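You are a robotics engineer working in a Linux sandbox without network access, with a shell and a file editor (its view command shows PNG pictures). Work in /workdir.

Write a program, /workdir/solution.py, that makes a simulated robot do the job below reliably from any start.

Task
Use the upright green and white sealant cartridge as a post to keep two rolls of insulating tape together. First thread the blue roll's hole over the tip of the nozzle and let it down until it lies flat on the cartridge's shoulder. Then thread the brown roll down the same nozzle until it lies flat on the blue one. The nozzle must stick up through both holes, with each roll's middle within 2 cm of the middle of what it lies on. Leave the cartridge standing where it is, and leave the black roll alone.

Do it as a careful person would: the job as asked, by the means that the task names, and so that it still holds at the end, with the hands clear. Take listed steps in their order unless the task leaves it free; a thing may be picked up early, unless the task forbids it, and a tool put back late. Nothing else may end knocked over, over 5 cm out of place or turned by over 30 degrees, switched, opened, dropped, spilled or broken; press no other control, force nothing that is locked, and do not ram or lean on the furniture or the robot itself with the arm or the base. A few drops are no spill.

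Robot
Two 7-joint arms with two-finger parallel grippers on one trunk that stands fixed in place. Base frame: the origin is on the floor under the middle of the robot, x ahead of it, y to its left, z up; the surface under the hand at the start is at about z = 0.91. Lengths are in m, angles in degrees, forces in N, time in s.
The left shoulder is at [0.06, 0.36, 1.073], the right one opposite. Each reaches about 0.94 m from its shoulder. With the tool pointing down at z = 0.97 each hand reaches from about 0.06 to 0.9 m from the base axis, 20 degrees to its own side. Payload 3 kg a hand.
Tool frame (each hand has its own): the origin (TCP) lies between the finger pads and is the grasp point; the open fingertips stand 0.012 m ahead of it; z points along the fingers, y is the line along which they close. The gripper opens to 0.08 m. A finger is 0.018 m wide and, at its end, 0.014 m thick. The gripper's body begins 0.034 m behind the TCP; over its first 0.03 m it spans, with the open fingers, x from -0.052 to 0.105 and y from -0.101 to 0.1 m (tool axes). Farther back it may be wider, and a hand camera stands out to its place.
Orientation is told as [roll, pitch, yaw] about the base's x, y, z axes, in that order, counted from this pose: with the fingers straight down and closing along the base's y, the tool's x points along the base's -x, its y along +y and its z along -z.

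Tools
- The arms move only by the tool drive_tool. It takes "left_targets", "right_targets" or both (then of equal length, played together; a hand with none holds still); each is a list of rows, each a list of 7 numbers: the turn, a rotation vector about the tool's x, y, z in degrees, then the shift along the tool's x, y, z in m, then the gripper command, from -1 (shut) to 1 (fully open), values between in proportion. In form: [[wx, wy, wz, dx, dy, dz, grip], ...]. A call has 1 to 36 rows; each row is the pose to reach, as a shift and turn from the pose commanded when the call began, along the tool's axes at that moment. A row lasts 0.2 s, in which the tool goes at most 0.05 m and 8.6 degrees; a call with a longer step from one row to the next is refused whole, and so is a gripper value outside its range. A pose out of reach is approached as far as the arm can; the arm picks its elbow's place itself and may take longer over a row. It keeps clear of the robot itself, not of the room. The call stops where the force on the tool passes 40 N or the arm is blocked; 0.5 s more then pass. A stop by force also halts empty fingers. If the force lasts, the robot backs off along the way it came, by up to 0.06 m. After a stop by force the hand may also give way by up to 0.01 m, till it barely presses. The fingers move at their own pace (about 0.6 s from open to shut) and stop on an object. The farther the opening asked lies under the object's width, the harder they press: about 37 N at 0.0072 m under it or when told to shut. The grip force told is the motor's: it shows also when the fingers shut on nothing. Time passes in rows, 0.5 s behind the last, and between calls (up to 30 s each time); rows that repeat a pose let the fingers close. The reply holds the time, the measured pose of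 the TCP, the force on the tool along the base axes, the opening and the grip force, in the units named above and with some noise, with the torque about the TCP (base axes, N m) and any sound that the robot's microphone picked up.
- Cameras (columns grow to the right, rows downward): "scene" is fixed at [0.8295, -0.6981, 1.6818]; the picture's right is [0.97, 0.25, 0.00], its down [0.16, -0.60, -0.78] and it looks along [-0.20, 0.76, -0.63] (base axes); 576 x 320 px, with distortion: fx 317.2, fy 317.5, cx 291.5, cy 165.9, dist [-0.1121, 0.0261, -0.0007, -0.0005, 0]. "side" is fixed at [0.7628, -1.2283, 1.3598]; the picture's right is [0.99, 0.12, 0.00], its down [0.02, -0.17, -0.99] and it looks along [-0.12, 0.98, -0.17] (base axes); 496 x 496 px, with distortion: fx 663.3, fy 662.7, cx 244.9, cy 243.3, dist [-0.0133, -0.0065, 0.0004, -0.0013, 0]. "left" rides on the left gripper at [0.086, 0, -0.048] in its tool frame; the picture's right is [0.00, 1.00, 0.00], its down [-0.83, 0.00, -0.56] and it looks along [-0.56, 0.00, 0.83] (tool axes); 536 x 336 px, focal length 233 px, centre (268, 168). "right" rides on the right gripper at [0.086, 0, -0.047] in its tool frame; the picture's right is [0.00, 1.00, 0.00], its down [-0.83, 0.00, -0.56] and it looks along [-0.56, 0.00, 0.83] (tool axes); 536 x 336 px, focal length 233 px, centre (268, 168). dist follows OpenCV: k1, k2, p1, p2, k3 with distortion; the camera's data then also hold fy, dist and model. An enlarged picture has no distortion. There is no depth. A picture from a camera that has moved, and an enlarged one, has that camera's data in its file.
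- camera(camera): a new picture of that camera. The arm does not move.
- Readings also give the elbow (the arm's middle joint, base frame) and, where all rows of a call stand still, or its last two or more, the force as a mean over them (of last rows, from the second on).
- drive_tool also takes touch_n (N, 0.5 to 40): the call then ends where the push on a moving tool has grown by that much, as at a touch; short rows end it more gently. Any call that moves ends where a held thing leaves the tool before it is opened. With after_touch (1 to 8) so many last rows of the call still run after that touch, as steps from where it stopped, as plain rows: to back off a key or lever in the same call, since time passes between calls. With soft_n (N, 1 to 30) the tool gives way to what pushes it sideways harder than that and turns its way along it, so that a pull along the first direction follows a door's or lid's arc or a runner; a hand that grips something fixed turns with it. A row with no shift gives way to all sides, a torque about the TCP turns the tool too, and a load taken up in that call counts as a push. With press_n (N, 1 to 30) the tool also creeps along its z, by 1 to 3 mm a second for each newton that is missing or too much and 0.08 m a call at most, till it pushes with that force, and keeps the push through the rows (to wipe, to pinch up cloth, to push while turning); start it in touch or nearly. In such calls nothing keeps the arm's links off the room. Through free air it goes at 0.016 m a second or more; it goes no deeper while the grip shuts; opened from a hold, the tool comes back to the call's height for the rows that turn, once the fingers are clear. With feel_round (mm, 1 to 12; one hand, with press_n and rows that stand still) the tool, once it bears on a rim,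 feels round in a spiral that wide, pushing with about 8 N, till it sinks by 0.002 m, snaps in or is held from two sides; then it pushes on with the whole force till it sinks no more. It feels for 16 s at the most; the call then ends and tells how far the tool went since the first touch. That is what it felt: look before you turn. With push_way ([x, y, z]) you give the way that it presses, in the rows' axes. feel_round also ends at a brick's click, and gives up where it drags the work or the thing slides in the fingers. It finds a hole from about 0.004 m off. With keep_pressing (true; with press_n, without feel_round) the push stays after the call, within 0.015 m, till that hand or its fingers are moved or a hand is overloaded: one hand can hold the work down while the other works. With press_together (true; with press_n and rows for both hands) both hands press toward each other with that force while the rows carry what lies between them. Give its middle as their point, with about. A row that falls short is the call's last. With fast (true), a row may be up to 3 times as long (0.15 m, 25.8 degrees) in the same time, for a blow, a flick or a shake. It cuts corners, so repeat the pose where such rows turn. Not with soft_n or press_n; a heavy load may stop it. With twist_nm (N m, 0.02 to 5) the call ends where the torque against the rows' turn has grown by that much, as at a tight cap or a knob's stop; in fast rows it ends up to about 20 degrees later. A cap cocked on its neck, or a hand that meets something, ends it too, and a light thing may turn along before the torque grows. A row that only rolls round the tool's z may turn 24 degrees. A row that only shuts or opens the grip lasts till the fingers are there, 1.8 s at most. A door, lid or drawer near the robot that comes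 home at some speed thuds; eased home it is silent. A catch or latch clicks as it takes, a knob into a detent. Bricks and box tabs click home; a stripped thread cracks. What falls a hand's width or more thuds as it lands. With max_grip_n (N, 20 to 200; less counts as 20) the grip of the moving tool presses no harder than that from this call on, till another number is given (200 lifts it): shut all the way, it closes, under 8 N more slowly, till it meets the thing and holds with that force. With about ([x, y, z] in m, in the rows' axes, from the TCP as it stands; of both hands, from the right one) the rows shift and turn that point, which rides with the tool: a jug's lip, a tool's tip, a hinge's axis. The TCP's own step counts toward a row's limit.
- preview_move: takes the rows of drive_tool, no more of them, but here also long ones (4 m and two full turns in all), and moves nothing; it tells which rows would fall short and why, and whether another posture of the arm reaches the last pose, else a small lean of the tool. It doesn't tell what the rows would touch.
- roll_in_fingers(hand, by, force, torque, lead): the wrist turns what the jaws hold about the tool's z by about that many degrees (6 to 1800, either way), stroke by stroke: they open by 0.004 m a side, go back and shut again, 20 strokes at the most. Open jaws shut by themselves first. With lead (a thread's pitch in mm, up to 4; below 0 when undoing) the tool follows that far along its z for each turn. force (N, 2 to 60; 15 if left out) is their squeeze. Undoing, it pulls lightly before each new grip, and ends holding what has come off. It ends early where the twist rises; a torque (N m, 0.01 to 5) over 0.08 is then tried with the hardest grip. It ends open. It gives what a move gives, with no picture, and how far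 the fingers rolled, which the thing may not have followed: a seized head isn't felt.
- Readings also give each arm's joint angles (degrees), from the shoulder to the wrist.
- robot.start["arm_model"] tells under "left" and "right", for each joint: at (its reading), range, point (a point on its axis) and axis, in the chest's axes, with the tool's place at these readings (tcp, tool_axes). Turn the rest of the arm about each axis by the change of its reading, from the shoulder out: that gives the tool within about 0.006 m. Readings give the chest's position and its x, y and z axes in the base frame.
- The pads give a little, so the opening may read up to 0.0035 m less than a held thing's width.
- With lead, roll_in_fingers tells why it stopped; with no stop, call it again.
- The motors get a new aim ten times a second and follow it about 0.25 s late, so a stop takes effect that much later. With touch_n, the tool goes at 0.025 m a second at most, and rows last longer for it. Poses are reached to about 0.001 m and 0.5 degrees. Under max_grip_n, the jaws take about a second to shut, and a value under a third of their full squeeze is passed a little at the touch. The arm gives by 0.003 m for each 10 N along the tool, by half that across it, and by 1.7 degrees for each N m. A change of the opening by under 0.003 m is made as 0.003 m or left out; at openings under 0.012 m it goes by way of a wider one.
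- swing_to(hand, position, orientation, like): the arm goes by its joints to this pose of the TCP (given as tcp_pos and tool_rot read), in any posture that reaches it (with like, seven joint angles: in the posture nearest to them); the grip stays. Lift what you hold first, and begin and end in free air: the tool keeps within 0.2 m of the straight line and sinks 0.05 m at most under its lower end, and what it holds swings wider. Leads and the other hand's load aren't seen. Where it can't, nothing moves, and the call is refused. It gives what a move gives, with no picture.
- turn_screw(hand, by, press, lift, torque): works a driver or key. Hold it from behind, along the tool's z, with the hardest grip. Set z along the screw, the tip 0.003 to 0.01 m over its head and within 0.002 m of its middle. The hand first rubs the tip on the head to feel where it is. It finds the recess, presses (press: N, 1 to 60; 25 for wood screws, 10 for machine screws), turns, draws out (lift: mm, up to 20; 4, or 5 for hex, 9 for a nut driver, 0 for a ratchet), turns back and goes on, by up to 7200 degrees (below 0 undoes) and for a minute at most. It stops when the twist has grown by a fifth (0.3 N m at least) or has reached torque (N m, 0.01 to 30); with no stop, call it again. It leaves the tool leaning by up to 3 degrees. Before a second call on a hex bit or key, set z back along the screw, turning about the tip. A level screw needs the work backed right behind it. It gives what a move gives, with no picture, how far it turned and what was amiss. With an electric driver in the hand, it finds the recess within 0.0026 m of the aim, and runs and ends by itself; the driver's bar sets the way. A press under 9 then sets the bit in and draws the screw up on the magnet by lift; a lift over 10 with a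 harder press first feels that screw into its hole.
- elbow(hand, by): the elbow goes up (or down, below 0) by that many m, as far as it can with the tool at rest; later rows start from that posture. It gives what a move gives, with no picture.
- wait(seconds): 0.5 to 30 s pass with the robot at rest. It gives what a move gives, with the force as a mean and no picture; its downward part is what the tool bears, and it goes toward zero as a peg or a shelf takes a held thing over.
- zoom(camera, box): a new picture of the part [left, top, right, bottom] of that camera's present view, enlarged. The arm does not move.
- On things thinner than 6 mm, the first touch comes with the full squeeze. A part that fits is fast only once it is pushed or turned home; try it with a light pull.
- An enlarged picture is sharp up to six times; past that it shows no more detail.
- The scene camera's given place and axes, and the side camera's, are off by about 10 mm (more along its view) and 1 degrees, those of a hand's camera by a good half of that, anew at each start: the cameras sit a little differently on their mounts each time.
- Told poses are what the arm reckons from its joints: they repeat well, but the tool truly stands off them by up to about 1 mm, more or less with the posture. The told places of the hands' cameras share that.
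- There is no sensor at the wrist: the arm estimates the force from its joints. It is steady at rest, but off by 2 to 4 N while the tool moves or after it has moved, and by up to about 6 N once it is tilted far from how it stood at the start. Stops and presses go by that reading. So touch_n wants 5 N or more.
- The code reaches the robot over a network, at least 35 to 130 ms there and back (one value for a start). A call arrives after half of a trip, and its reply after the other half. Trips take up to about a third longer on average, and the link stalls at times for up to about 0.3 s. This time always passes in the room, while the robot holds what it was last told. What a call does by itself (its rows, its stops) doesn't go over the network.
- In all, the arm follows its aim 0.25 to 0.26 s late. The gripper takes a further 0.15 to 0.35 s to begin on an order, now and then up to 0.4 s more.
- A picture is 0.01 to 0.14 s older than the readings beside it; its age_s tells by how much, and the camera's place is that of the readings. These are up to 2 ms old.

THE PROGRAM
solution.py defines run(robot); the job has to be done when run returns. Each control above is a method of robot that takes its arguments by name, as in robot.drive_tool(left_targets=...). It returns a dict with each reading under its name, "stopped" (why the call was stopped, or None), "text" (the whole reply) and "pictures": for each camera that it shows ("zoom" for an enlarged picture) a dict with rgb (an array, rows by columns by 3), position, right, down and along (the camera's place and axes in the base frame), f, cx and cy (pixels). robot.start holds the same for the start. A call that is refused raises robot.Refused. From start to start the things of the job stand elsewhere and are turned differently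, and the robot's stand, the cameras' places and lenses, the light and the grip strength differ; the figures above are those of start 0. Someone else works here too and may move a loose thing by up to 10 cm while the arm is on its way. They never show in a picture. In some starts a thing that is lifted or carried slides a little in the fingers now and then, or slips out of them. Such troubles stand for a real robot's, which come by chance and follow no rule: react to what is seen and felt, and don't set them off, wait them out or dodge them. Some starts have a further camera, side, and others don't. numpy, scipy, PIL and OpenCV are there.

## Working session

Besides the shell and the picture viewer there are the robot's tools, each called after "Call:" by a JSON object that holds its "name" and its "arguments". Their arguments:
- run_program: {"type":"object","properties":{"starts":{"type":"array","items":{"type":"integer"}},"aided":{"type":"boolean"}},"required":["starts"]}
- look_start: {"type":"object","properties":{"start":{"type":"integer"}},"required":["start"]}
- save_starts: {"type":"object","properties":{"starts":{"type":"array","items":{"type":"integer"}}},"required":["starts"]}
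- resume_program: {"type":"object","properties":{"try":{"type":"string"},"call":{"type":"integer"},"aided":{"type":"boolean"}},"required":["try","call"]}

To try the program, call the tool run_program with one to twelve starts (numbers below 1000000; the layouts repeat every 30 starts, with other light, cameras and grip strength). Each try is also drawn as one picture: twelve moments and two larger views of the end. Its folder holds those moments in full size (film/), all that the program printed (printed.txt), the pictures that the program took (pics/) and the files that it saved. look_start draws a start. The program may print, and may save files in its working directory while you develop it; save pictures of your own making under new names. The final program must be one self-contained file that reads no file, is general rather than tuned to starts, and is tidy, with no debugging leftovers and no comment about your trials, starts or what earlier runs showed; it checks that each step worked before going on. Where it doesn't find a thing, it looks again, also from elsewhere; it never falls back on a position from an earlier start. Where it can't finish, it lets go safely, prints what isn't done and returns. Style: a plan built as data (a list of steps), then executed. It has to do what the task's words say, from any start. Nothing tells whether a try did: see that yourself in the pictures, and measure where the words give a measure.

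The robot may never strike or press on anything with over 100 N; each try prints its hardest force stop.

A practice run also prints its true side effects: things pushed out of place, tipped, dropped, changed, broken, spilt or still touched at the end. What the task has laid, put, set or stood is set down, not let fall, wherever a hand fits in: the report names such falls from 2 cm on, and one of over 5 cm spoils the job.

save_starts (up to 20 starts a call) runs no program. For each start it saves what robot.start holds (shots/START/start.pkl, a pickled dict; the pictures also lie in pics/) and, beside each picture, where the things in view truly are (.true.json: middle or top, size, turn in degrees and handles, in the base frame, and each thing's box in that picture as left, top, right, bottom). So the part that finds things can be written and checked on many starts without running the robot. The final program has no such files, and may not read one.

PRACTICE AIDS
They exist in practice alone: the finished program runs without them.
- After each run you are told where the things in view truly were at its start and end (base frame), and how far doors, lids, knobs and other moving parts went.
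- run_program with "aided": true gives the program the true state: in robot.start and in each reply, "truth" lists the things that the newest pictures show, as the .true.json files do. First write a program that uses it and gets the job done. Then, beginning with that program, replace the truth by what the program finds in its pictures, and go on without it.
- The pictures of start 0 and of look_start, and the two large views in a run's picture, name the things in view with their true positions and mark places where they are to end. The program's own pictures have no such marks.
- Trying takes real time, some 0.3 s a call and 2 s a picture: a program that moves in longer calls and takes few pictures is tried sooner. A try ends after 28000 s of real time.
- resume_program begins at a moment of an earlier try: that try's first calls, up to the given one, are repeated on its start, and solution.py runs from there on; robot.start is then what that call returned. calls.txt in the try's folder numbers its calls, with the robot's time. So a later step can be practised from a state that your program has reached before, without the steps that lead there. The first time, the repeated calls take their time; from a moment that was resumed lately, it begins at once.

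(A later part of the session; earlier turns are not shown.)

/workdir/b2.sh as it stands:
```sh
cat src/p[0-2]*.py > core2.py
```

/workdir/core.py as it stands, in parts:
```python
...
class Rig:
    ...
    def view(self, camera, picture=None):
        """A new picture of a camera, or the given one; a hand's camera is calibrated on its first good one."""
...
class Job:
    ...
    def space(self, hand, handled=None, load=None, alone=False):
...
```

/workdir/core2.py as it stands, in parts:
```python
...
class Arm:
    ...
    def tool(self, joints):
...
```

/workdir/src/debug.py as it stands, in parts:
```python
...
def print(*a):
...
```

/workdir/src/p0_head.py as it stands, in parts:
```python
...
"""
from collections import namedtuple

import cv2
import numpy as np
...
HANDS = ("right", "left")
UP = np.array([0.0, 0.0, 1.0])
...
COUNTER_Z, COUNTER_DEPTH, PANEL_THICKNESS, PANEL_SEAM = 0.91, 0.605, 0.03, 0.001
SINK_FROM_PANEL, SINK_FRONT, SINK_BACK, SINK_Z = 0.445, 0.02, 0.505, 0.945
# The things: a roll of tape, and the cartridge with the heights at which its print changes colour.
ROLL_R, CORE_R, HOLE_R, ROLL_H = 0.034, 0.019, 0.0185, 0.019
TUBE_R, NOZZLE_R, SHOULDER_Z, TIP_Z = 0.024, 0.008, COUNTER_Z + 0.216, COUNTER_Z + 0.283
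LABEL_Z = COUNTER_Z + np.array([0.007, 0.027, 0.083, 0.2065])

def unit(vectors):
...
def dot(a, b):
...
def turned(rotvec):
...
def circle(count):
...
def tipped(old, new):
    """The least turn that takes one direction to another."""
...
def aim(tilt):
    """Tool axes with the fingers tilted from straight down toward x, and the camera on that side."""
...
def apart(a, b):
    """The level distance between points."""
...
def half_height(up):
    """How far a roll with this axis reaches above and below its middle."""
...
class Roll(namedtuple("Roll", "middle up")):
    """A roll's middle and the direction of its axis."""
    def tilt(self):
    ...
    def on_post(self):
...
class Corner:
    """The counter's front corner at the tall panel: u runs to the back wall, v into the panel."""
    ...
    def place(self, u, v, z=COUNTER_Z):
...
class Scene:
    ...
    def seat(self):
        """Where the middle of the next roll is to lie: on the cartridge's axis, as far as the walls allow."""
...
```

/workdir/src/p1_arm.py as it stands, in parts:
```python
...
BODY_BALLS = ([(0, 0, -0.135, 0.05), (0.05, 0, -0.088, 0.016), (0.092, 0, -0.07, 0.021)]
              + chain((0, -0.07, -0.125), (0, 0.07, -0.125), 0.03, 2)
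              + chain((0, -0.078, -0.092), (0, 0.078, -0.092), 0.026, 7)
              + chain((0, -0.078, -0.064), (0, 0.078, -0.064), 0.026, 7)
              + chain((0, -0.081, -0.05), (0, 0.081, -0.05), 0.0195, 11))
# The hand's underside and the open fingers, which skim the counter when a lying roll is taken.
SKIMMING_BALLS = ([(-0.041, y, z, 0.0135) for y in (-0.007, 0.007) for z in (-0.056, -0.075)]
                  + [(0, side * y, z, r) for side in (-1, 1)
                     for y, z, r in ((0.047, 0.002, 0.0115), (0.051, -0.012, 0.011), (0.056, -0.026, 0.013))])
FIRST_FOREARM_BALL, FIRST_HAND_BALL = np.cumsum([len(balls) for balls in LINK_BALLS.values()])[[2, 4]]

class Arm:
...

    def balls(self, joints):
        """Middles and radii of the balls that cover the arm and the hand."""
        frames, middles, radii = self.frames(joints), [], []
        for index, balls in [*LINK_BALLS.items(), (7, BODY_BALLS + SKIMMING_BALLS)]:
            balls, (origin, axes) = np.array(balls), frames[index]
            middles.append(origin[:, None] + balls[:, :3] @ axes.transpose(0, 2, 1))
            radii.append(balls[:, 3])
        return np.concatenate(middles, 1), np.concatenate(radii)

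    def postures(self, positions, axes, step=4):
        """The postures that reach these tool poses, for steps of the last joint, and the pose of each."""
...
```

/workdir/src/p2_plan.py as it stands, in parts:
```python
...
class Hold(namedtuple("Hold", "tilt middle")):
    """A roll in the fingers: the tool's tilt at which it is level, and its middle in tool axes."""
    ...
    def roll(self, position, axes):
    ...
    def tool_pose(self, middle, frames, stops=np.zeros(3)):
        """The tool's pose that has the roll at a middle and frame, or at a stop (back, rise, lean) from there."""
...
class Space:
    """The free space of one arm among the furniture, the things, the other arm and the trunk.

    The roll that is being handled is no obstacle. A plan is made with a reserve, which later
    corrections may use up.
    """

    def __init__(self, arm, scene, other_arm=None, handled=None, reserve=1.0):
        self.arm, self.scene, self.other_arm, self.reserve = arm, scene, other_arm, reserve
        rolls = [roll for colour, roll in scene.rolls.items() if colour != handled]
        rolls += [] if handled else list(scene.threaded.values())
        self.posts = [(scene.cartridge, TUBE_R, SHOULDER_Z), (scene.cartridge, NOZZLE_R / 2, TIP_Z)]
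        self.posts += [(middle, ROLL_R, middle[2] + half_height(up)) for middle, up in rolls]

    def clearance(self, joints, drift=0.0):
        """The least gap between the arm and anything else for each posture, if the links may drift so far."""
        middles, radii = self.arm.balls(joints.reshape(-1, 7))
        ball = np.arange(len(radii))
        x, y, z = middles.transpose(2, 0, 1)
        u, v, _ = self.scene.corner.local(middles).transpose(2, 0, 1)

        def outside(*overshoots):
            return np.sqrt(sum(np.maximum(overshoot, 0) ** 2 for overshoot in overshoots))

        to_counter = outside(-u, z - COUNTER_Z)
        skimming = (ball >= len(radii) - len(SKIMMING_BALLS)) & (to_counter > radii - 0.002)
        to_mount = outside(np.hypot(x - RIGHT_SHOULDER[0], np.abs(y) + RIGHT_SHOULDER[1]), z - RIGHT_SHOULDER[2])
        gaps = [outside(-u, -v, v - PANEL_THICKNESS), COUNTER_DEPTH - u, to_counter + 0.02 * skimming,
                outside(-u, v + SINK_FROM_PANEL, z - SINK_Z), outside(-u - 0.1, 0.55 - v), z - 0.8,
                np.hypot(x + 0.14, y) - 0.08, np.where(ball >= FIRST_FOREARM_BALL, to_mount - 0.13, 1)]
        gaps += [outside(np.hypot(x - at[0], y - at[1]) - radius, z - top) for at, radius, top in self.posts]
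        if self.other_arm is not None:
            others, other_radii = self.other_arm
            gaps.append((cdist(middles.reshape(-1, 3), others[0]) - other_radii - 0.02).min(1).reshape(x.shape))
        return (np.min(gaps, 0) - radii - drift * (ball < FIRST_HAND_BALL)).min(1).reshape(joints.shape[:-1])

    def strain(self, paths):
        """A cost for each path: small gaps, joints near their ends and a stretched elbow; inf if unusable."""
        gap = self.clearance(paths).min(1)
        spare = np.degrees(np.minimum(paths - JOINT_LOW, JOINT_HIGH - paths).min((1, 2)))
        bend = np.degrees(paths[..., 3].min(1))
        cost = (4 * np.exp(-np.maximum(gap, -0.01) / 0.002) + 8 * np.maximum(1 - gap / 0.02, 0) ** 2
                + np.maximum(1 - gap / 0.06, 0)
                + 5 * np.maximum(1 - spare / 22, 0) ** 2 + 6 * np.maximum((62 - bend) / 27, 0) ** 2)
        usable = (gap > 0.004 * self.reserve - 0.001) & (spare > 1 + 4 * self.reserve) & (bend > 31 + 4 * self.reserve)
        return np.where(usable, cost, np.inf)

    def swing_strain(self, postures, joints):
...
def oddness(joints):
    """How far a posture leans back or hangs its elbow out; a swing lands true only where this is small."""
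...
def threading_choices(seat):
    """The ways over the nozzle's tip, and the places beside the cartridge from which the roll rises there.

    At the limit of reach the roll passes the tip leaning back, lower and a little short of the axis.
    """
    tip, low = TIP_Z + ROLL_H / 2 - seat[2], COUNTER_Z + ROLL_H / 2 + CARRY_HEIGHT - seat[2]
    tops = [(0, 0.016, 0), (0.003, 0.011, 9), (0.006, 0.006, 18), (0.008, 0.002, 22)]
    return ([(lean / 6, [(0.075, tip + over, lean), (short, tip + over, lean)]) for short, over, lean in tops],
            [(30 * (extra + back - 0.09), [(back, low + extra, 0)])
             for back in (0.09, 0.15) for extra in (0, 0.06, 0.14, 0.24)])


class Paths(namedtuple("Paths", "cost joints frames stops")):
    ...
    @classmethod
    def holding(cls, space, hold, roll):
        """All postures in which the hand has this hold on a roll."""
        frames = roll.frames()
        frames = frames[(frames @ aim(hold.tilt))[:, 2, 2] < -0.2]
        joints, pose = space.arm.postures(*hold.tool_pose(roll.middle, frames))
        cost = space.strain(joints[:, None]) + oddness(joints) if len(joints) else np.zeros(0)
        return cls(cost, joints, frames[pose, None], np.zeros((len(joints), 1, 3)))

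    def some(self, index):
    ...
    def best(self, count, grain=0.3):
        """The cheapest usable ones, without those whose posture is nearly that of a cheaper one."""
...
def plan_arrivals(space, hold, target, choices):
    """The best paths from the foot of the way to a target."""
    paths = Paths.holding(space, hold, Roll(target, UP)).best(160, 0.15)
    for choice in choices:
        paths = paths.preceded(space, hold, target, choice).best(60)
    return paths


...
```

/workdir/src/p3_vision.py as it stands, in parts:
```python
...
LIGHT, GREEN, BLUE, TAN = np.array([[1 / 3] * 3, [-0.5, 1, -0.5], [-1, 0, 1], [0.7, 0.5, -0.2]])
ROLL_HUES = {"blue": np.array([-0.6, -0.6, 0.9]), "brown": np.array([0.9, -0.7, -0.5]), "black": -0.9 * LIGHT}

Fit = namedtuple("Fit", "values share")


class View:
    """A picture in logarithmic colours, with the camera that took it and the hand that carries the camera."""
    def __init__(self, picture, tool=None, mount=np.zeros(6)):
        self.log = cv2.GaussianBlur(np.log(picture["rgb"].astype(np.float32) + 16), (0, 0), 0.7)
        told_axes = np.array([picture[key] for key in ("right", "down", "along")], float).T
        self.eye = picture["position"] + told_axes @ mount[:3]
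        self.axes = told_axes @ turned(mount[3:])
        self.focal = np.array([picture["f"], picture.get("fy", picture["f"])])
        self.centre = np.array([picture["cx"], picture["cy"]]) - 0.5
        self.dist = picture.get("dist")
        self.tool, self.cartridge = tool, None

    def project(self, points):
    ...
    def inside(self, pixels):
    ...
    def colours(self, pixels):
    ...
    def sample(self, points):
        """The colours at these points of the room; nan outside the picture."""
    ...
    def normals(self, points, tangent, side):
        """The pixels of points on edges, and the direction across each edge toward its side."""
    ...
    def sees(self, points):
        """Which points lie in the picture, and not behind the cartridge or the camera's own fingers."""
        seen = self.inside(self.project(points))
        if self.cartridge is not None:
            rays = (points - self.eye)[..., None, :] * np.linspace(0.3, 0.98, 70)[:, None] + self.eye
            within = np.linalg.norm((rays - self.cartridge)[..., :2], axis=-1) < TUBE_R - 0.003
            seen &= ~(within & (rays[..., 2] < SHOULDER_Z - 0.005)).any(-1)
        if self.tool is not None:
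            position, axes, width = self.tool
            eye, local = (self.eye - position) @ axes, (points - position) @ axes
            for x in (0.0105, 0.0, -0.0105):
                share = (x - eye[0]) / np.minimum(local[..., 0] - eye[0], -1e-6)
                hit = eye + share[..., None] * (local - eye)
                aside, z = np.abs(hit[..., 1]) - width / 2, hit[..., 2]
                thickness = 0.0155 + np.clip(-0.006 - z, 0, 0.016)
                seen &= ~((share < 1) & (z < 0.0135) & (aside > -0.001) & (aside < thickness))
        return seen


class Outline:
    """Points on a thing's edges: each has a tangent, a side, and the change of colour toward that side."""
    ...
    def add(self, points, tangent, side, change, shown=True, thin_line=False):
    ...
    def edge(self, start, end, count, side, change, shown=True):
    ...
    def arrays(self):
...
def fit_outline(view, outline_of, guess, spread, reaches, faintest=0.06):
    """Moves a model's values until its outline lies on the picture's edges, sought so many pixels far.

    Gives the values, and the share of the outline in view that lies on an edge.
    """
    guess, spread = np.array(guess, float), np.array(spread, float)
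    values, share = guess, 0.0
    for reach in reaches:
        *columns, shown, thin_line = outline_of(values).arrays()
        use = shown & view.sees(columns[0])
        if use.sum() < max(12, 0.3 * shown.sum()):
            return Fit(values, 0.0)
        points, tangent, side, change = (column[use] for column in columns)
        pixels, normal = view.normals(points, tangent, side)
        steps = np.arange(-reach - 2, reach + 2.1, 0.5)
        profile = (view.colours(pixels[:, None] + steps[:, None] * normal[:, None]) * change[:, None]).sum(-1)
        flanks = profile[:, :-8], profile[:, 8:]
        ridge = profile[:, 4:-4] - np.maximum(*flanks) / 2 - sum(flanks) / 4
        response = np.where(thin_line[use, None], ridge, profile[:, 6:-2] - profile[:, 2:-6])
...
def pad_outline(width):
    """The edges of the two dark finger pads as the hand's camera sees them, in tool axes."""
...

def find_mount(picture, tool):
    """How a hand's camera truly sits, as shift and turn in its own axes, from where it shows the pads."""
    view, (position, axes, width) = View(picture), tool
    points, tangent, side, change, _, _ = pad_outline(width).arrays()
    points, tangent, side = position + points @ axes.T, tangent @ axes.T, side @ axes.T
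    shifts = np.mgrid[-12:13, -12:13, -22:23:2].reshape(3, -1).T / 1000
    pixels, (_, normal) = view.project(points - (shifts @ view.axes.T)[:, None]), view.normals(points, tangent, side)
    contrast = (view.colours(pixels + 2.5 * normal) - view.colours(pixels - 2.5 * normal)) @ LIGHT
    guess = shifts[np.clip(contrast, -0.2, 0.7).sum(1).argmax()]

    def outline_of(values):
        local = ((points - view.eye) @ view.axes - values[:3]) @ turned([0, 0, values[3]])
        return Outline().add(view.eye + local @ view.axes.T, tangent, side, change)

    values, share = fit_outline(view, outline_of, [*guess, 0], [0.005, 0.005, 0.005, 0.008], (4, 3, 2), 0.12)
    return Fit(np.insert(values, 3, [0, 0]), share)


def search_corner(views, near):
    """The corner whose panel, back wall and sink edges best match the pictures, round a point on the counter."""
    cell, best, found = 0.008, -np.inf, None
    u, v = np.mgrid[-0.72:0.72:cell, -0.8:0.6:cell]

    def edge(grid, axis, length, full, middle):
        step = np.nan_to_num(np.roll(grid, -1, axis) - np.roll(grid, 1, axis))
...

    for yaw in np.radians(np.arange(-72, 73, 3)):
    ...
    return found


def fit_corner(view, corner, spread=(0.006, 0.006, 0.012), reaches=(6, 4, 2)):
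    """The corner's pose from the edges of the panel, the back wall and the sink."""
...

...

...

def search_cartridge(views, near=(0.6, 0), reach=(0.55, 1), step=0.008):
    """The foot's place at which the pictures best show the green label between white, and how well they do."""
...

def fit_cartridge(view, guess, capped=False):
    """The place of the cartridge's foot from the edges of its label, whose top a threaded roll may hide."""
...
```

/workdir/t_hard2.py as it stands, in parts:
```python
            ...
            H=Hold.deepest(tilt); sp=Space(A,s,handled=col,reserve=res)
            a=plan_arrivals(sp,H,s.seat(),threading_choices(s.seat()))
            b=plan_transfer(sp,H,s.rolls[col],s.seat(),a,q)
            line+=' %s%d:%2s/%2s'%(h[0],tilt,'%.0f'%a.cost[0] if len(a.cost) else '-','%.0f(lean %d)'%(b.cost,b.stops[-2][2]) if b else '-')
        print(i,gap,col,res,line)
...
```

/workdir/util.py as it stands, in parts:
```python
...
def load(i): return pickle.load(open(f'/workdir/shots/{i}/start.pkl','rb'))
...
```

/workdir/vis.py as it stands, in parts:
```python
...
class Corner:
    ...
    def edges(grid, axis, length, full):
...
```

```bash
cd /workdir && python3 - <<'EOF'
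p='src/p1_arm.py'; s=open(p).read()
a=s.index("# The hand's underside and the open fingers"); b=s.index("FIRST_FOREARM_BALL, FIRST_HAND_BALL")
s=s[:a]+'''UNDERSIDE_BALLS = [(-0.041, y, z, 0.0135) for y in (-0.007, 0.007) for z in (-0.056, -0.075)]
FINGER_BALLS = [(0, 0.007, 0.002, 0.0115), (0, 0.011, -0.012, 0.011), (0, 0.016, -0.026, 0.013)]
WIDEST, NARROW = 0.08, 2 * ROLL_R + 0.003
'''+s[b:]
s=s.replace('''    def balls(self, joints):
        """Middles and radii of the balls that cover the arm and the hand."""
        frames, middles, radii = self.frames(joints), [], []
''','''    def balls(self, joints, opening=WIDEST):
        """Middles and radii of the balls that cover the arm and the hand."""
        frames, middles, radii = self.frames(joints), [], []
        fingers = [(x, side * (y + opening / 2), z, r) for x, y, z, r in FINGER_BALLS for side in (-1, 1)]
''')
s=s.replace("(7, BODY_BALLS + SKIMMING_BALLS)","(7, BODY_BALLS + UNDERSIDE_BALLS + fingers)")
open(p,'w').write(s)
p='src/p2_plan.py'; s=open(p).read()
s=s.replace("""    def __init__(self, arm, scene, other_arm=None, handled=None, reserve=1.0):
        self.arm, self.scene, self.other_arm, self.reserve = arm, scene, other_arm, reserve
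""","""    def __init__(self, arm, scene, other_arm=None, handled=None, opening=WIDEST, reserve=1.0):
        self.arm, self.scene, self.other_arm, self.opening, self.reserve = arm, scene, other_arm, opening, reserve
""")
s=s.replace("self.arm.balls(joints.reshape(-1, 7))","self.arm.balls(joints.reshape(-1, 7), self.opening)")
s=s.replace("(ball >= len(radii) - len(SKIMMING_BALLS))","(ball >= FIRST_HAND_BALL + len(BODY_BALLS))")
s=s.replace('''    def holding(cls, space, hold, roll):
        """All postures in which the hand has this hold on a roll."""
        frames = roll.frames()
        frames = frames[(frames @ aim(hold.tilt))[:, 2, 2] < -0.2]
        joints, pose = space.arm.postures(*hold.tool_pose(roll.middle, frames))
        cost = space.strain(joints[:, None]) + oddness(joints) if len(joints) else np.zeros(0)
        return cls(cost, joints, frames[pose, None], np.zeros((len(joints), 1, 3)))
''','''    def holding(cls, space, hold, roll, shortfalls=(0,)):
        """All postures in which the hand has this hold on a roll, or stops so far short of that."""
        frames = roll.frames()
        frames = frames[(frames @ aim(hold.tilt))[:, 2, 2] < -0.1]
        stops = np.tile([(short, 0.0, 0.0) for short in shortfalls], (len(frames), 1))
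        frames = np.repeat(frames, len(shortfalls), 0)
        joints, pose = space.arm.postures(*hold.tool_pose(roll.middle, frames, stops))
        cost = space.strain(joints[:, None]) + oddness(joints) if len(joints) else 0
        return cls(cost + 1200 * stops[pose, 0], joints, frames[pose, None], stops[pose, None])
''')
s=s.replace("Paths.holding(space, hold, Roll(target, UP)).best(160, 0.15)","Paths.holding(space, hold, Roll(target, UP), (0, 0.003)).best(200, 0.08)")
s=s.replace("(0.006, 0.006, 18), (0.008, 0.002, 22)]","(0.006, 0.006, 17), (0.008, 0.003, 22)]")
open(p,'w').write(s)
EOF
sh b2.sh; sed -i 's/a=plan_arrivals(sp,H/a=plan_arrivals(Space(A,s,handled=col,opening=NARROW,reserve=sp.reserve),H/' t_hard2.py t_plan.py; sed -i "s/'%.0f(lean %d)'%(b.cost,b.stops\[-2\]\[2\])/'%.0f(lean %d short %.0f)'%(b.cost,b.stops[-2][2],b.stops[-1][0]*1000)/" t_hard2.py; time python3 t_hard2.py
```

```text
11 0.036 blue 1  l52:25/34(lean 17 short 3) l56:23/36(lean 17 short 3) l58:22/38(lean 17 short 3)
11 0.036 blue 0.4  l52:25/34(lean 17 short 3) l56:23/36(lean 17 short 3) l58:23/38(lean 17 short 3)
11 0.036 brown 1  l52:27/37(lean 17 short 3) l56:24/38(lean 17 short 3) l58:23/40(lean 17 short 3)
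11 0.036 brown 0.4  l52:27/37(lean 17 short 3) l56:24/38(lean 17 short 3) l58:23/40(lean 17 short 3)
11 0.034 blue 1  l52: -/ - l56:30/44(lean 22 short 3) l58:28/44(lean 22 short 3)
11 0.034 blue 0.4  l52:29/39(lean 17 short 3) l56:26/40(lean 17 short 3) l58:26/42(lean 17 short 3)
11 0.034 brown 1  l52: -/ - l56: -/ - l58: -/ -
11 0.034 brown 0.4  l52:32/42(lean 17 short 3) l56:29/43(lean 22 short 3) l58:28/44(lean 17 short 3)
28 None blue 1  l52:18/30(lean 22 short 3) l56:12/28(lean 17 short 0) l58:10/28(lean 9 short 0)
28 None blue 0.4  l52:18/30(lean 22 short 3) l56:12/28(lean 17 short 0) l58:10/28(lean 9 short 0)
28 None brown 1  l52: -/ - l56:14/29(lean 17 short 0) l58:12/31(lean 17 short 0)
28 None brown 0.4  l52: -/ - l56:14/29(lean 17 short 0) l58:12/31(lean 17 short 0)
2 0.03 blue 1  l52: 5/14(lean 0 short 0) l56: 3/16(lean 0 short 0) l58: 3/18(lean 0 short 0)
2 0.03 blue 0.4  l52: 5/14(lean 0 short 0) l56: 3/16(lean 0 short 0) l58: 3/18(lean 0 short 0)
2 0.03 brown 1  l52: 4/15(lean 0 short 0) l56: 3/17(lean 0 short 0) l58: 3/20(lean 0 short 0)
2 0.03 brown 0.4  l52: 4/15(lean 0 short 0) l56: 3/17(lean 0 short 0) l58: 3/20(lean 0 short 0)
22 0.03 blue 1  l52: 6/15(lean 0 short 0) l56: 5/18(lean 0 short 0) l58: 5/21(lean 0 short 0)
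22 0.03 blue 0.4  l52: 6/15(lean 0 short 0) l56: 5/18(lean 0 short 0) l58: 5/21(lean 0 short 0)
22 0.03 brown 1  l52: 5/22(lean 0 short 0) l56: 5/ - l58: 5/ -
22 0.03 brown 0.4  l52: 5/22(lean 0 short 0) l56: 5/ - l58: 5/ -
7 None blue 1  r52: 6/20(lean 0 short 0) r56: 4/22(lean 0 short 0) r58: 4/24(lean 0 short 0)
7 None blue 0.4  r52: 6/20(lean 0 short 0) r56: 4/22(lean 0 short 0) r58: 4/24(lean 0 short 0)
7 None brown 1  r52: 5/16(lean 0 short 0) r56: 3/19(lean 0 short 0) r58: 3/21(lean 0 short 0)
7 None brown 0.4  r52: 5/16(lean 0 short 0) r56: 3/19(lean 0 short 0) r58: 3/21(lean 0 short 0)
real	0m32.910s
user	0m27.362s
sys	0m5.738s
```

```bash
cd /workdir && python3 - <<'EOF'
p='src/p2_plan.py'; s=open(p).read()
s=s.replace("""    The roll that is being handled is no obstacle. A plan is made with a reserve, which later
    corrections may use up.
""","""    The roll that is being handled is no obstacle. Plans keep a reserve, which corrections on the way may use up.
""")
s=s.replace("opening=WIDEST, reserve=1.0)","opening=WIDEST, reserve=True)")
a=s.index("        cost = (4 * np.exp(-np"); b=s.index("        return np.where(usable, cost, np.inf)")
s=s[:a]+"""        cost = (4 * np.exp(-np.maximum(gap, -0.01) / 0.002) + 8 * np.maximum(1 - gap / 0.02, 0) ** 2
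                + np.maximum(1 - gap / 0.06, 0) + 6 * np.maximum((62 - bend) / 27, 0) ** 2
                + 8 * np.exp(-np.maximum(spare, 0) / 4) + 4 * np.maximum(1 - spare / 22, 0) ** 2)
        least_gap, least_spare, least_bend = (0.001, 4, 33) if self.reserve else (-0.002, 0, 30)
        usable = (gap > least_gap) & (spare > least_spare) & (bend > least_bend)
"""+s[b:]
open(p,'w').write(s)

p='src/p3_vision.py'; s=open(p).read()
s=s.replace("        self.tool, self.cartridge = tool, None\n","        self.tool, self.cartridge, self.screening_rolls = tool, None, []\n")
s=s.replace('''"""Which points lie in the picture, and not behind the cartridge or the camera's own fingers."""
        seen = self.inside(self.project(points))
''','''"""Which points lie in the picture, and not behind a roll, the cartridge or the camera's own fingers."""
        seen = self.inside(self.project(points))
        for middle, up in self.screening_rolls:
            for level in (-ROLL_H / 2, 0, ROLL_H / 2):
                share = ((middle - self.eye) @ up + level) / np.minimum((points - self.eye) @ up, -1e-6)
                radius = np.linalg.norm(np.cross(self.eye + share[..., None] * (points - self.eye) - middle, up), axis=-1)
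                seen &= ~((share > 0) & (share < 1) & (radius > HOLE_R - 0.001) & (radius < ROLL_R + 0.002))
''')
s=s.replace("        if use.sum() < max(12, 0.3 * shown.sum()):","        if use.sum() < 28:")
a=s.index("def find_mount"); b=s.index("def search_corner")
s=s[:a]+'''def fit_mount(picture, tool, guess=None):
    """How a hand's camera truly sits, as shift and turn in its own axes, from where it shows the pads."""
    view, (position, axes, width) = View(picture), tool
    points, tangent, side, change, _, _ = pad_outline(width).arrays()
    points, tangent, side = position + points @ axes.T, tangent @ axes.T, side @ axes.T
    if guess is None:
        shifts = np.mgrid[-12:13, -12:13, -22:23:2].reshape(3, -1).T / 1000
        pixels, normal = view.project(points - (shifts @ view.axes.T)[:, None]), view.normals(points, tangent, side)[1]
        contrast = (view.colours(pixels + 2.5 * normal) - view.colours(pixels - 2.5 * normal)) @ LIGHT
        guess = shifts[np.clip(contrast, -0.2, 0.7).sum(1).argmax()]

    def outline_of(values):
        local = ((points - view.eye) @ view.axes - values[:3]) @ turned([0, 0, values[3]])
        return Outline().add(view.eye + local @ view.axes.T, tangent, side, change)

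    values, share = fit_outline(view, outline_of, [*guess[:3], 0], [0.005, 0.005, 0.005, 0.008], (6, 4, 3, 2), 0.12)
    return Fit(np.insert(values, 3, [0, 0]), share)


'''+s[b:]
a=s.index("def fit_corner"); b=s.index("def search_cartridge")
s=s[:a]+'''def fit_corner(view, corner, first=False):
    """The corner's pose from the feet of the panel and the back wall; at first also from the coarser edges."""
    facing, rim, sink = corner.local(view.eye)[1] < -0.02, COUNTER_Z + 0.002, -SINK_FROM_PANEL

    def outline_of(pose):
        at, (u, v, _) = Corner(*pose).place, Corner(*pose).axes.T
        return (Outline()
                .edge(at(0.02, -PANEL_SEAM), at(COUNTER_DEPTH - 0.02, -PANEL_SEAM), 110, -v, LIGHT, facing)
                .edge(at(COUNTER_DEPTH, -0.02), at(COUNTER_DEPTH, -0.45), 80, u, LIGHT, facing)
                .edge(at(0, 0, COUNTER_Z + 0.02), at(0, 0, COUNTER_Z + 0.4), 30, -u, LIGHT, facing and first)
                .edge(at(SINK_FRONT + 0.02, sink, rim), at(SINK_BACK - 0.02, sink, rim), 40, -v, BLUE, first)
                .edge(at(SINK_FRONT, sink - 0.03, rim), at(SINK_FRONT, sink - 0.3, rim), 20, u, BLUE, first)
                .edge(at(SINK_BACK, sink - 0.03, rim), at(SINK_BACK, sink - 0.3, rim), 20, -u, BLUE, first))

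    spread, reaches = ((0.015, 0.015, 0.03), (7, 5, 3, 2)) if first else ((0.003, 0.003, 0.003), (7, 4, 2))
    return fit_outline(view, outline_of, corner.pose, spread, reaches)


'''+s[b:]
a=s.index("def fit_cartridge")
s=s[:a]+'''def fit_cartridge(view, guess):
    """The place of the cartridge's foot from the edges of its green label and band."""
    ring = circle(72)

    def outline_of(xy):
        foot, outline = np.append(xy, 0), Outline()
        gap = max(apart(view.eye, foot), ROLL_R)
        toward, cosine = (view.eye - foot) * [1, 1, 0] / gap, TUBE_R / gap
        for low, high, count in ((*LABEL_Z[:2], 5), (*LABEL_Z[2:], 24)):
            for s in (1, -1):
                out = cosine * toward + s * np.sqrt(1 - cosine ** 2) * np.cross(UP, toward)
                flank = foot + TUBE_R * out
                outline.edge(flank + (low + 0.003) * UP, flank + (high - 0.003) * UP, count, -out, GREEN)
        for z, green_side in zip(LABEL_Z[1:], (-UP, UP, -UP)):
            outline.add(foot + TUBE_R * ring + z * UP, np.cross(UP, ring), green_side, GREEN,
                        ring @ toward > cosine + 0.2)
        return outline

    return fit_outline(view, outline_of, guess[:2], (0.01, 0.01), (12, 7, 4, 2))


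def fit_nozzle(view, guess):
    """The place of the cartridge from above, by the light foot of its nozzle on the shaded shoulder."""
    ring = circle(60)

    def outline_of(xy):
        foot = np.append(xy, NOZZLE_FOOT_Z)
        behind_cone = ring @ (foot - view.eye) > 0.6 * NOZZLE_R * (view.eye - foot)[2] / (TIP_Z - NOZZLE_FOOT_Z)
        return Outline().add(foot + NOZZLE_R * ring, np.cross(UP, ring), -ring, LIGHT, ~behind_cone)

    starts = guess[:2] + np.mgrid[-8:9, -8:9].reshape(2, -1).T / 1000
    inner, outer = (view.sample(np.insert(starts, 2, NOZZLE_FOOT_Z, 1)[:, None] + (NOZZLE_R + d) * circle(16)) @ LIGHT
                    for d in (-0.0015, 0.0015))
    start = starts[np.clip(np.nan_to_num(inner - outer), -0.3, 0.3).sum(1).argmax()]
    return fit_outline(view, outline_of, start, (0.003, 0.003), (3, 2))


def roll_outline(view, roll, colour, through=False):
    """A roll's outer edges, the thin light line of its core and, if one sees through it, the hole's lower edge."""
    (middle, up), hue = roll, ROLL_HUES[colour]
    ring, sight = circle(48) @ tipped(UP, up).T, view.eye - middle
    tangent, top, bottom = np.cross(up, ring), middle + ROLL_H / 2 * up, middle - ROLL_H / 2 * up
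    facing = ring @ sight > ROLL_R
    return (Outline()
            .add(top + RIM_R * ring, tangent, -ring - 0.3 * up, hue, ~facing | (sight @ up < ROLL_H / 2))
            .add(bottom + RIM_R * ring, tangent, 0.3 * up - ring, hue, facing)
            .add(top + CORE_R * ring, tangent, ring, TAN, unit(sight) @ up > 0.3, thin_line=True)
            .add(bottom + HOLE_R * ring, tangent, -ring, LIGHT, through & (ring @ sight < HOLE_R - 0.008)))


def fit_roll(view, guess, colour, resting=False):
    """A roll's pose near a guess. One that rests keeps its height and tilt."""
    up = guess.up * (1 if guess.up @ (view.eye - guess.middle) > 0 else -1)

    def roll_of(values):
        return Roll(values[:3], turned(values[3:]) @ up)

    spread = np.array([0.006, 0.006, 0.004, 0.12, 0.12, 0.12]) * ([1, 1, 1e-4, 1e-4, 1e-4, 1] if resting else 1)
    values, share = fit_outline(view, lambda values: roll_outline(view, roll_of(values), colour),
                                [*guess.middle, 0, 0, 0], spread, (9, 6, 3, 2))
    return Fit(roll_of(values), share)


def roll_contrast(view, middles, up):
    """The colours round a roll's face less that of its surroundings, for each of these middles."""
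    axes, facing = tipped(UP, up).T, np.clip(2 * dot(unit(view.eye - middles), up), -1, 1)
    faces = (middles + ROLL_H / 2 * facing * up)[..., None, :]
    face = view.sample(faces + np.concatenate([radius * circle(10) for radius in (0.0235, 0.03)]) @ axes)
    around = view.sample(faces + 0.054 * circle(12) @ axes)
    order = np.argsort(-(around @ LIGHT), -1)[..., 3:5, None]
    return np.nan_to_num(face - np.take_along_axis(around, order, -2).mean(-2, keepdims=True))


def roll_colour(contrast):
    """The colour that a roll's contrast with the counter stands for, or None."""
    light, green, blue = (np.median(contrast, 0) @ weights for weights in (LIGHT, GREEN, BLUE))
    if not (light < -0.2 and green < 0.08):
        return None
    return "blue" if blue > 0.25 else "brown" if blue < -0.135 else "black"


def counter_grid(corner, step):
    return corner.place(*np.mgrid[0:COUNTER_DEPTH - 0.005:step, -0.8:-0.005:step], COUNTER_Z + ROLL_H / 2)


def find_lying_rolls(view, corner):
    """The rolls that a picture shows lying on the counter, as a fit for each colour."""
    grid, found = counter_grid(corner, 0.005), {}
    contrast = roll_contrast(view, grid, UP)
    score = np.clip(np.maximum(-contrast @ LIGHT, contrast @ ROLL_HUES["blue"]) / 0.5, -0.3, 1).mean(-1)
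    score += 0.1 * np.clip(-contrast @ LIGHT, 0, 1).mean(-1)
    peaks = (score == maximum_filter(score, 9)) & (score > 0.35)
    for index in np.argsort(-score[peaks])[:10]:
        colour = roll_colour(contrast[peaks][index])
        if colour is not None:
            fit = fit_roll(view, Roll(grid[peaks][index], UP), colour, resting=True)
            if fit.share > max(LEAST_SHARE, found[colour].share if colour in found else 0):
                found[colour] = fit
    return found


def likeness(view, points, colour, corner):
    """From 0 to 1, how much the picture has a roll's colour at these points, against the counter's."""
    counter = view.sample(corner.place(*np.mgrid[0.03:0.58:0.02, -0.42:-0.02:0.02])).reshape(-1, 3)
    counter = counter[np.isfinite(counter[:, 0])]
    contrast = np.nan_to_num(view.sample(points) - (np.median(counter, 0) if len(counter) else np.nan))
    if colour == "blue":
        return np.clip((contrast @ (BLUE - GREEN) - 0.25) / 0.3, 0, 1)
    return np.clip((contrast @ (-BLUE - GREEN) - 0.1) / 0.15, 0, 1) * np.clip(-(contrast @ LIGHT) / 0.3, 0, 1)


def silhouette_match(view, middles, up, colour, corner):
    """For a roll at each middle, how much more of its colour is within its silhouette than just outside."""
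    sight = unit(view.eye - middles)[..., None, :]
    outward = unit(np.cross(sight, circle(12) @ view.axes.T))
    reach = ROLL_R * np.linalg.norm(np.cross(outward, up), axis=-1, keepdims=True) + ROLL_H / 2 * np.abs(dot(outward, up))
    ring = 0.0265 * circle(12) @ tipped(UP, up).T + ROLL_H / 2 * np.clip(2 * dot(sight, up), -1, 1) * up
    inner, outer = likeness(view, middles[..., None, :] + np.stack([ring, (reach + 0.005) * outward]), colour, corner)
    return inner.mean(-1) - outer.mean(-1)


def follow_roll(view, guess, colour, corner):
    """A roll's pose near a guess: lying or standing on the counter, unless the picture clearly says otherwise."""
    fit = fit_roll(view, guess, colour)
    if not fit.values.on_post():
        middle, up = fit.values
        up = UP if fit.values.tilt() < 45 else unit(up * [1, 1, 0])
        rest = fit_roll(view, Roll(np.append(middle[:2], COUNTER_Z + half_height(up)), up), colour, resting=True)
        fit = rest if rest.share > fit.share - 0.12 else fit
    return fit if silhouette_match(view, *fit.values, colour, corner) > 0.35 else fit._replace(share=0)


def search_roll(view, colour, scene):
    """The best fit of a roll in any pose: on the counter, on another roll, against something or on the nozzle."""
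    leans = [(0, 1), (20, 8), (45, 10), (68, 16), (90, 16)]
    ups = np.concatenate([np.sin(np.radians(lean)) * circle(count) + np.cos(np.radians(lean)) * UP
                          for lean, count in leans])
    grid = counter_grid(scene.corner, 0.006).reshape(-1, 3)
    near = likeness(view, grid[:, None] + 0.012 * UP + 0.02 * circle(8), colour, scene.corner).mean(1)
    grid = grid[np.argsort(-near)[:600]]
    post = scene.seat() + np.mgrid[-12:13:4, -12:13:4, 0:17:8].reshape(3, -1).T / 1000
    guesses = []
    for up in ups:
        lifts = [0, ROLL_H] if up[2] == 1 else [half_height(up) - ROLL_H / 2]
        middles = np.concatenate([grid + lift * UP for lift in lifts] + [post] * int(up[2] > 0.5))
        match = silhouette_match(view, middles, up, colour, scene.corner)
        guesses.append(Fit(Roll(middles[match.argmax()], up), match.max()))
    guesses = sorted(guesses, key=by_share)[-6:]
    return max((follow_roll(view, guess, colour, scene.corner) if match > 0.3 else Fit(guess, 0)
                for guess, match in guesses[::-1]), key=by_share)


def fit_hold(view, hold, colour):
    """How the roll sits in the fingers of the camera's own hand."""

    def outline_of(values):
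        return roll_outline(view, Hold(values[3], values[:3]).roll(*view.tool[:2]), colour, through=True)

    values, share = fit_outline(view, outline_of, [*hold.middle, hold.tilt], (0.004, 0.001, 0.004, 5), (14, 8, 4, 2))
    return Fit(Hold(values[3], values[:3]), share)
'''
s=s.replace('Fit = namedtuple("Fit", "values share")\n','''Fit = namedtuple("Fit", "values share")
LEAST_SHARE = 0.5
by_share, by_cost = attrgetter("share"), attrgetter("cost")
''')
open(p,'w').write(s)
p='src/p0_head.py'; s=open(p).read()
s=s.replace("from collections import namedtuple\n","from collections import namedtuple\nfrom operator import attrgetter\n")
s=s.replace("ROLL_R, CORE_R, HOLE_R, ROLL_H = 0.034, 0.019, 0.0185, 0.019","ROLL_R, RIM_R, CORE_R, HOLE_R, ROLL_H = 0.034, 0.0333, 0.019, 0.0185, 0.019")
s=s.replace("TUBE_R, NOZZLE_R, SHOULDER_Z, TIP_Z = 0.024, 0.008, COUNTER_Z + 0.216, COUNTER_Z + 0.283\n","TUBE_R, NOZZLE_R = 0.024, 0.008\nSHOULDER_Z, NOZZLE_FOOT_Z, TIP_Z = COUNTER_Z + np.array([0.2165, 0.23, 0.283])\n")
open(p,'w').write(s)
EOF
echo 'cat src/p[0-3]*.py > core2.py' > b2.sh; sh b2.sh
cat > tl.py <<'EOF'
import pickle,glob,numpy as np,sys,os
from core2 import *
import core2
np.set_printoptions(precision=1,suppress=True,linewidth=200)
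def logs(pat):
    for f in sorted(glob.glob(f'runs/{pat}/log.pkl')): yield f.split('/')[1],pickle.load(open(f,'rb'))
def true_rolls(e): return [(np.array(t['centre']),t['tilt']) for t in e['truth'] or [] if 'roll of ins' in t['name']]
def true_cart(L): return [np.array(t['centre']) for e in L for t in e['truth'] or [] if 'cartr' in t['name']][0]
def mounts(L):
    M={}
    for hand in HANDS:
        E=[e for e in L if e['camera']==hand]
        g=fit_mount(E[0]['picture'],E[0]['tool']).values
        M[hand]=np.median([f.values for f in (fit_mount(e['picture'],e['tool'],g) for e in [e for e in E[1:] if e['tool'][2]>.079][:4]) if f.share>.7] or [g],0)
    return M
def view_of(e,M): return View(e['picture'],e['tool'],M.get(e['camera'],np.zeros(6)))
EOF
cat > t_noz.py <<'EOF'
from tl import *
R=[]
for name,L in logs('01[34]_*'):
    M=mounts(L); c=true_cart(L)
    for k,e in enumerate(L):
        if e['step']!='lower': continue
        v=view_of(e,M); f=fit_nozzle(v,c); ring=circle(60)
        def ol(p):
            foot=np.append(p[:2],NOZZLE_FOOT_Z); return Outline().add(foot+p[2]*ring,np.cross(UP,ring),-ring,LIGHT,ring@(foot-v.eye)<.005)
        g=fit_outline(v,ol,[*f.values,.008],(.003,.003,.002),(3,2))
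        R.append([(v.eye[2]-NOZZLE_FOOT_Z),g.values[2],*((f.values-c[:2])),f.share/1000,apart(v.eye,c),unit((c-v.eye)[:2])@(f.values-c[:2])])
R=np.array(R)*1000; R=R[np.argsort(R[:,0])]; np.set_printoptions(precision=2); print(R[::2])
EOF
python3 t_noz.py
```

```text
[[ 94.93   7.41   3.26  -6.61   0.6   14.95   1.4 ]
 [ 96.56   7.94   0.22  -0.58   0.72   7.97   0.31]
 [ 98.75   7.45   0.15  -2.93   0.41  13.5    2.85]
 [100.09   7.95  -0.12   0.01   0.93  13.58  -0.04]
 [103.9    7.83  -1.23   0.5    1.     2.3   -0.54]
 [108.26   7.89   0.21  -0.82   0.88   5.03   0.75]
 [109.27   7.88  -0.64   0.12   0.77   9.2    0.23]
 [110.5    7.77  -0.15  -0.52   1.     4.55   0.11]
 [110.76   8.03  -0.01  -0.4    1.     5.57  -0.34]
 [112.84   7.86  -0.22   0.65   0.93   5.84   0.38]
 [113.28   7.9    0.49  -0.52   0.82   8.05  -0.45]
 [114.36   7.95   0.23  -0.52   0.8    8.74   0.27]
 [115.74   7.84  -0.18  -1.57   1.    14.95   1.57]
 [116.21   7.99  -0.64  -0.     0.8    9.9   -0.61]
 [119.22   8.    -0.15   0.35   0.9   12.88  -0.38]
 [122.89   7.89  -1.28   0.14   1.     5.     0.05]
 [127.23   8.08   0.52  -0.54   1.     4.86  -0.5 ]
 [127.8    7.91  -0.35   0.24   0.87   6.     0.15]
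 [128.35   8.11  -0.21   0.01   0.85   8.21  -0.06]
 [129.79   7.82  -0.27  -0.74   1.     4.67   0.44]
 [130.65   7.95  -0.44   0.33   1.     2.8   -0.44]
 [133.61   7.92   0.09  -0.73   1.     4.54   0.55]
 [137.5    8.16  -0.42  -0.23   0.95   8.2    0.17]
 [171.5    7.9    0.56   0.16   0.87   5.41   0.56]
 [172.79   8.12  -0.48  -0.65   1.     7.56   0.8 ]
 [175.93   7.97  -0.21   0.24   0.92  12.99  -0.3 ]
 [177.8    8.28   0.05   0.04   0.98  12.44  -0.03]
 [181.5    8.08  -1.44  -0.45   1.     3.86   0.5 ]
 [184.43   8.29   1.    -0.66   1.     2.33  -0.4 ]
 [184.99   7.83   0.14  -0.91   1.     3.46   0.77]
 [187.3    7.79  -0.64  -1.18   0.97   4.39   0.54]
 [188.97   7.83  -0.11   0.19   1.     4.72   0.03]
 [190.58   7.91   0.8   -0.31   1.     6.97  -0.77]
 [192.54   7.87  -0.62   0.13   1.     9.1   -0.6 ]
 [202.37   7.95  -0.91  -0.27   1.     2.82  -0.9 ]]
```

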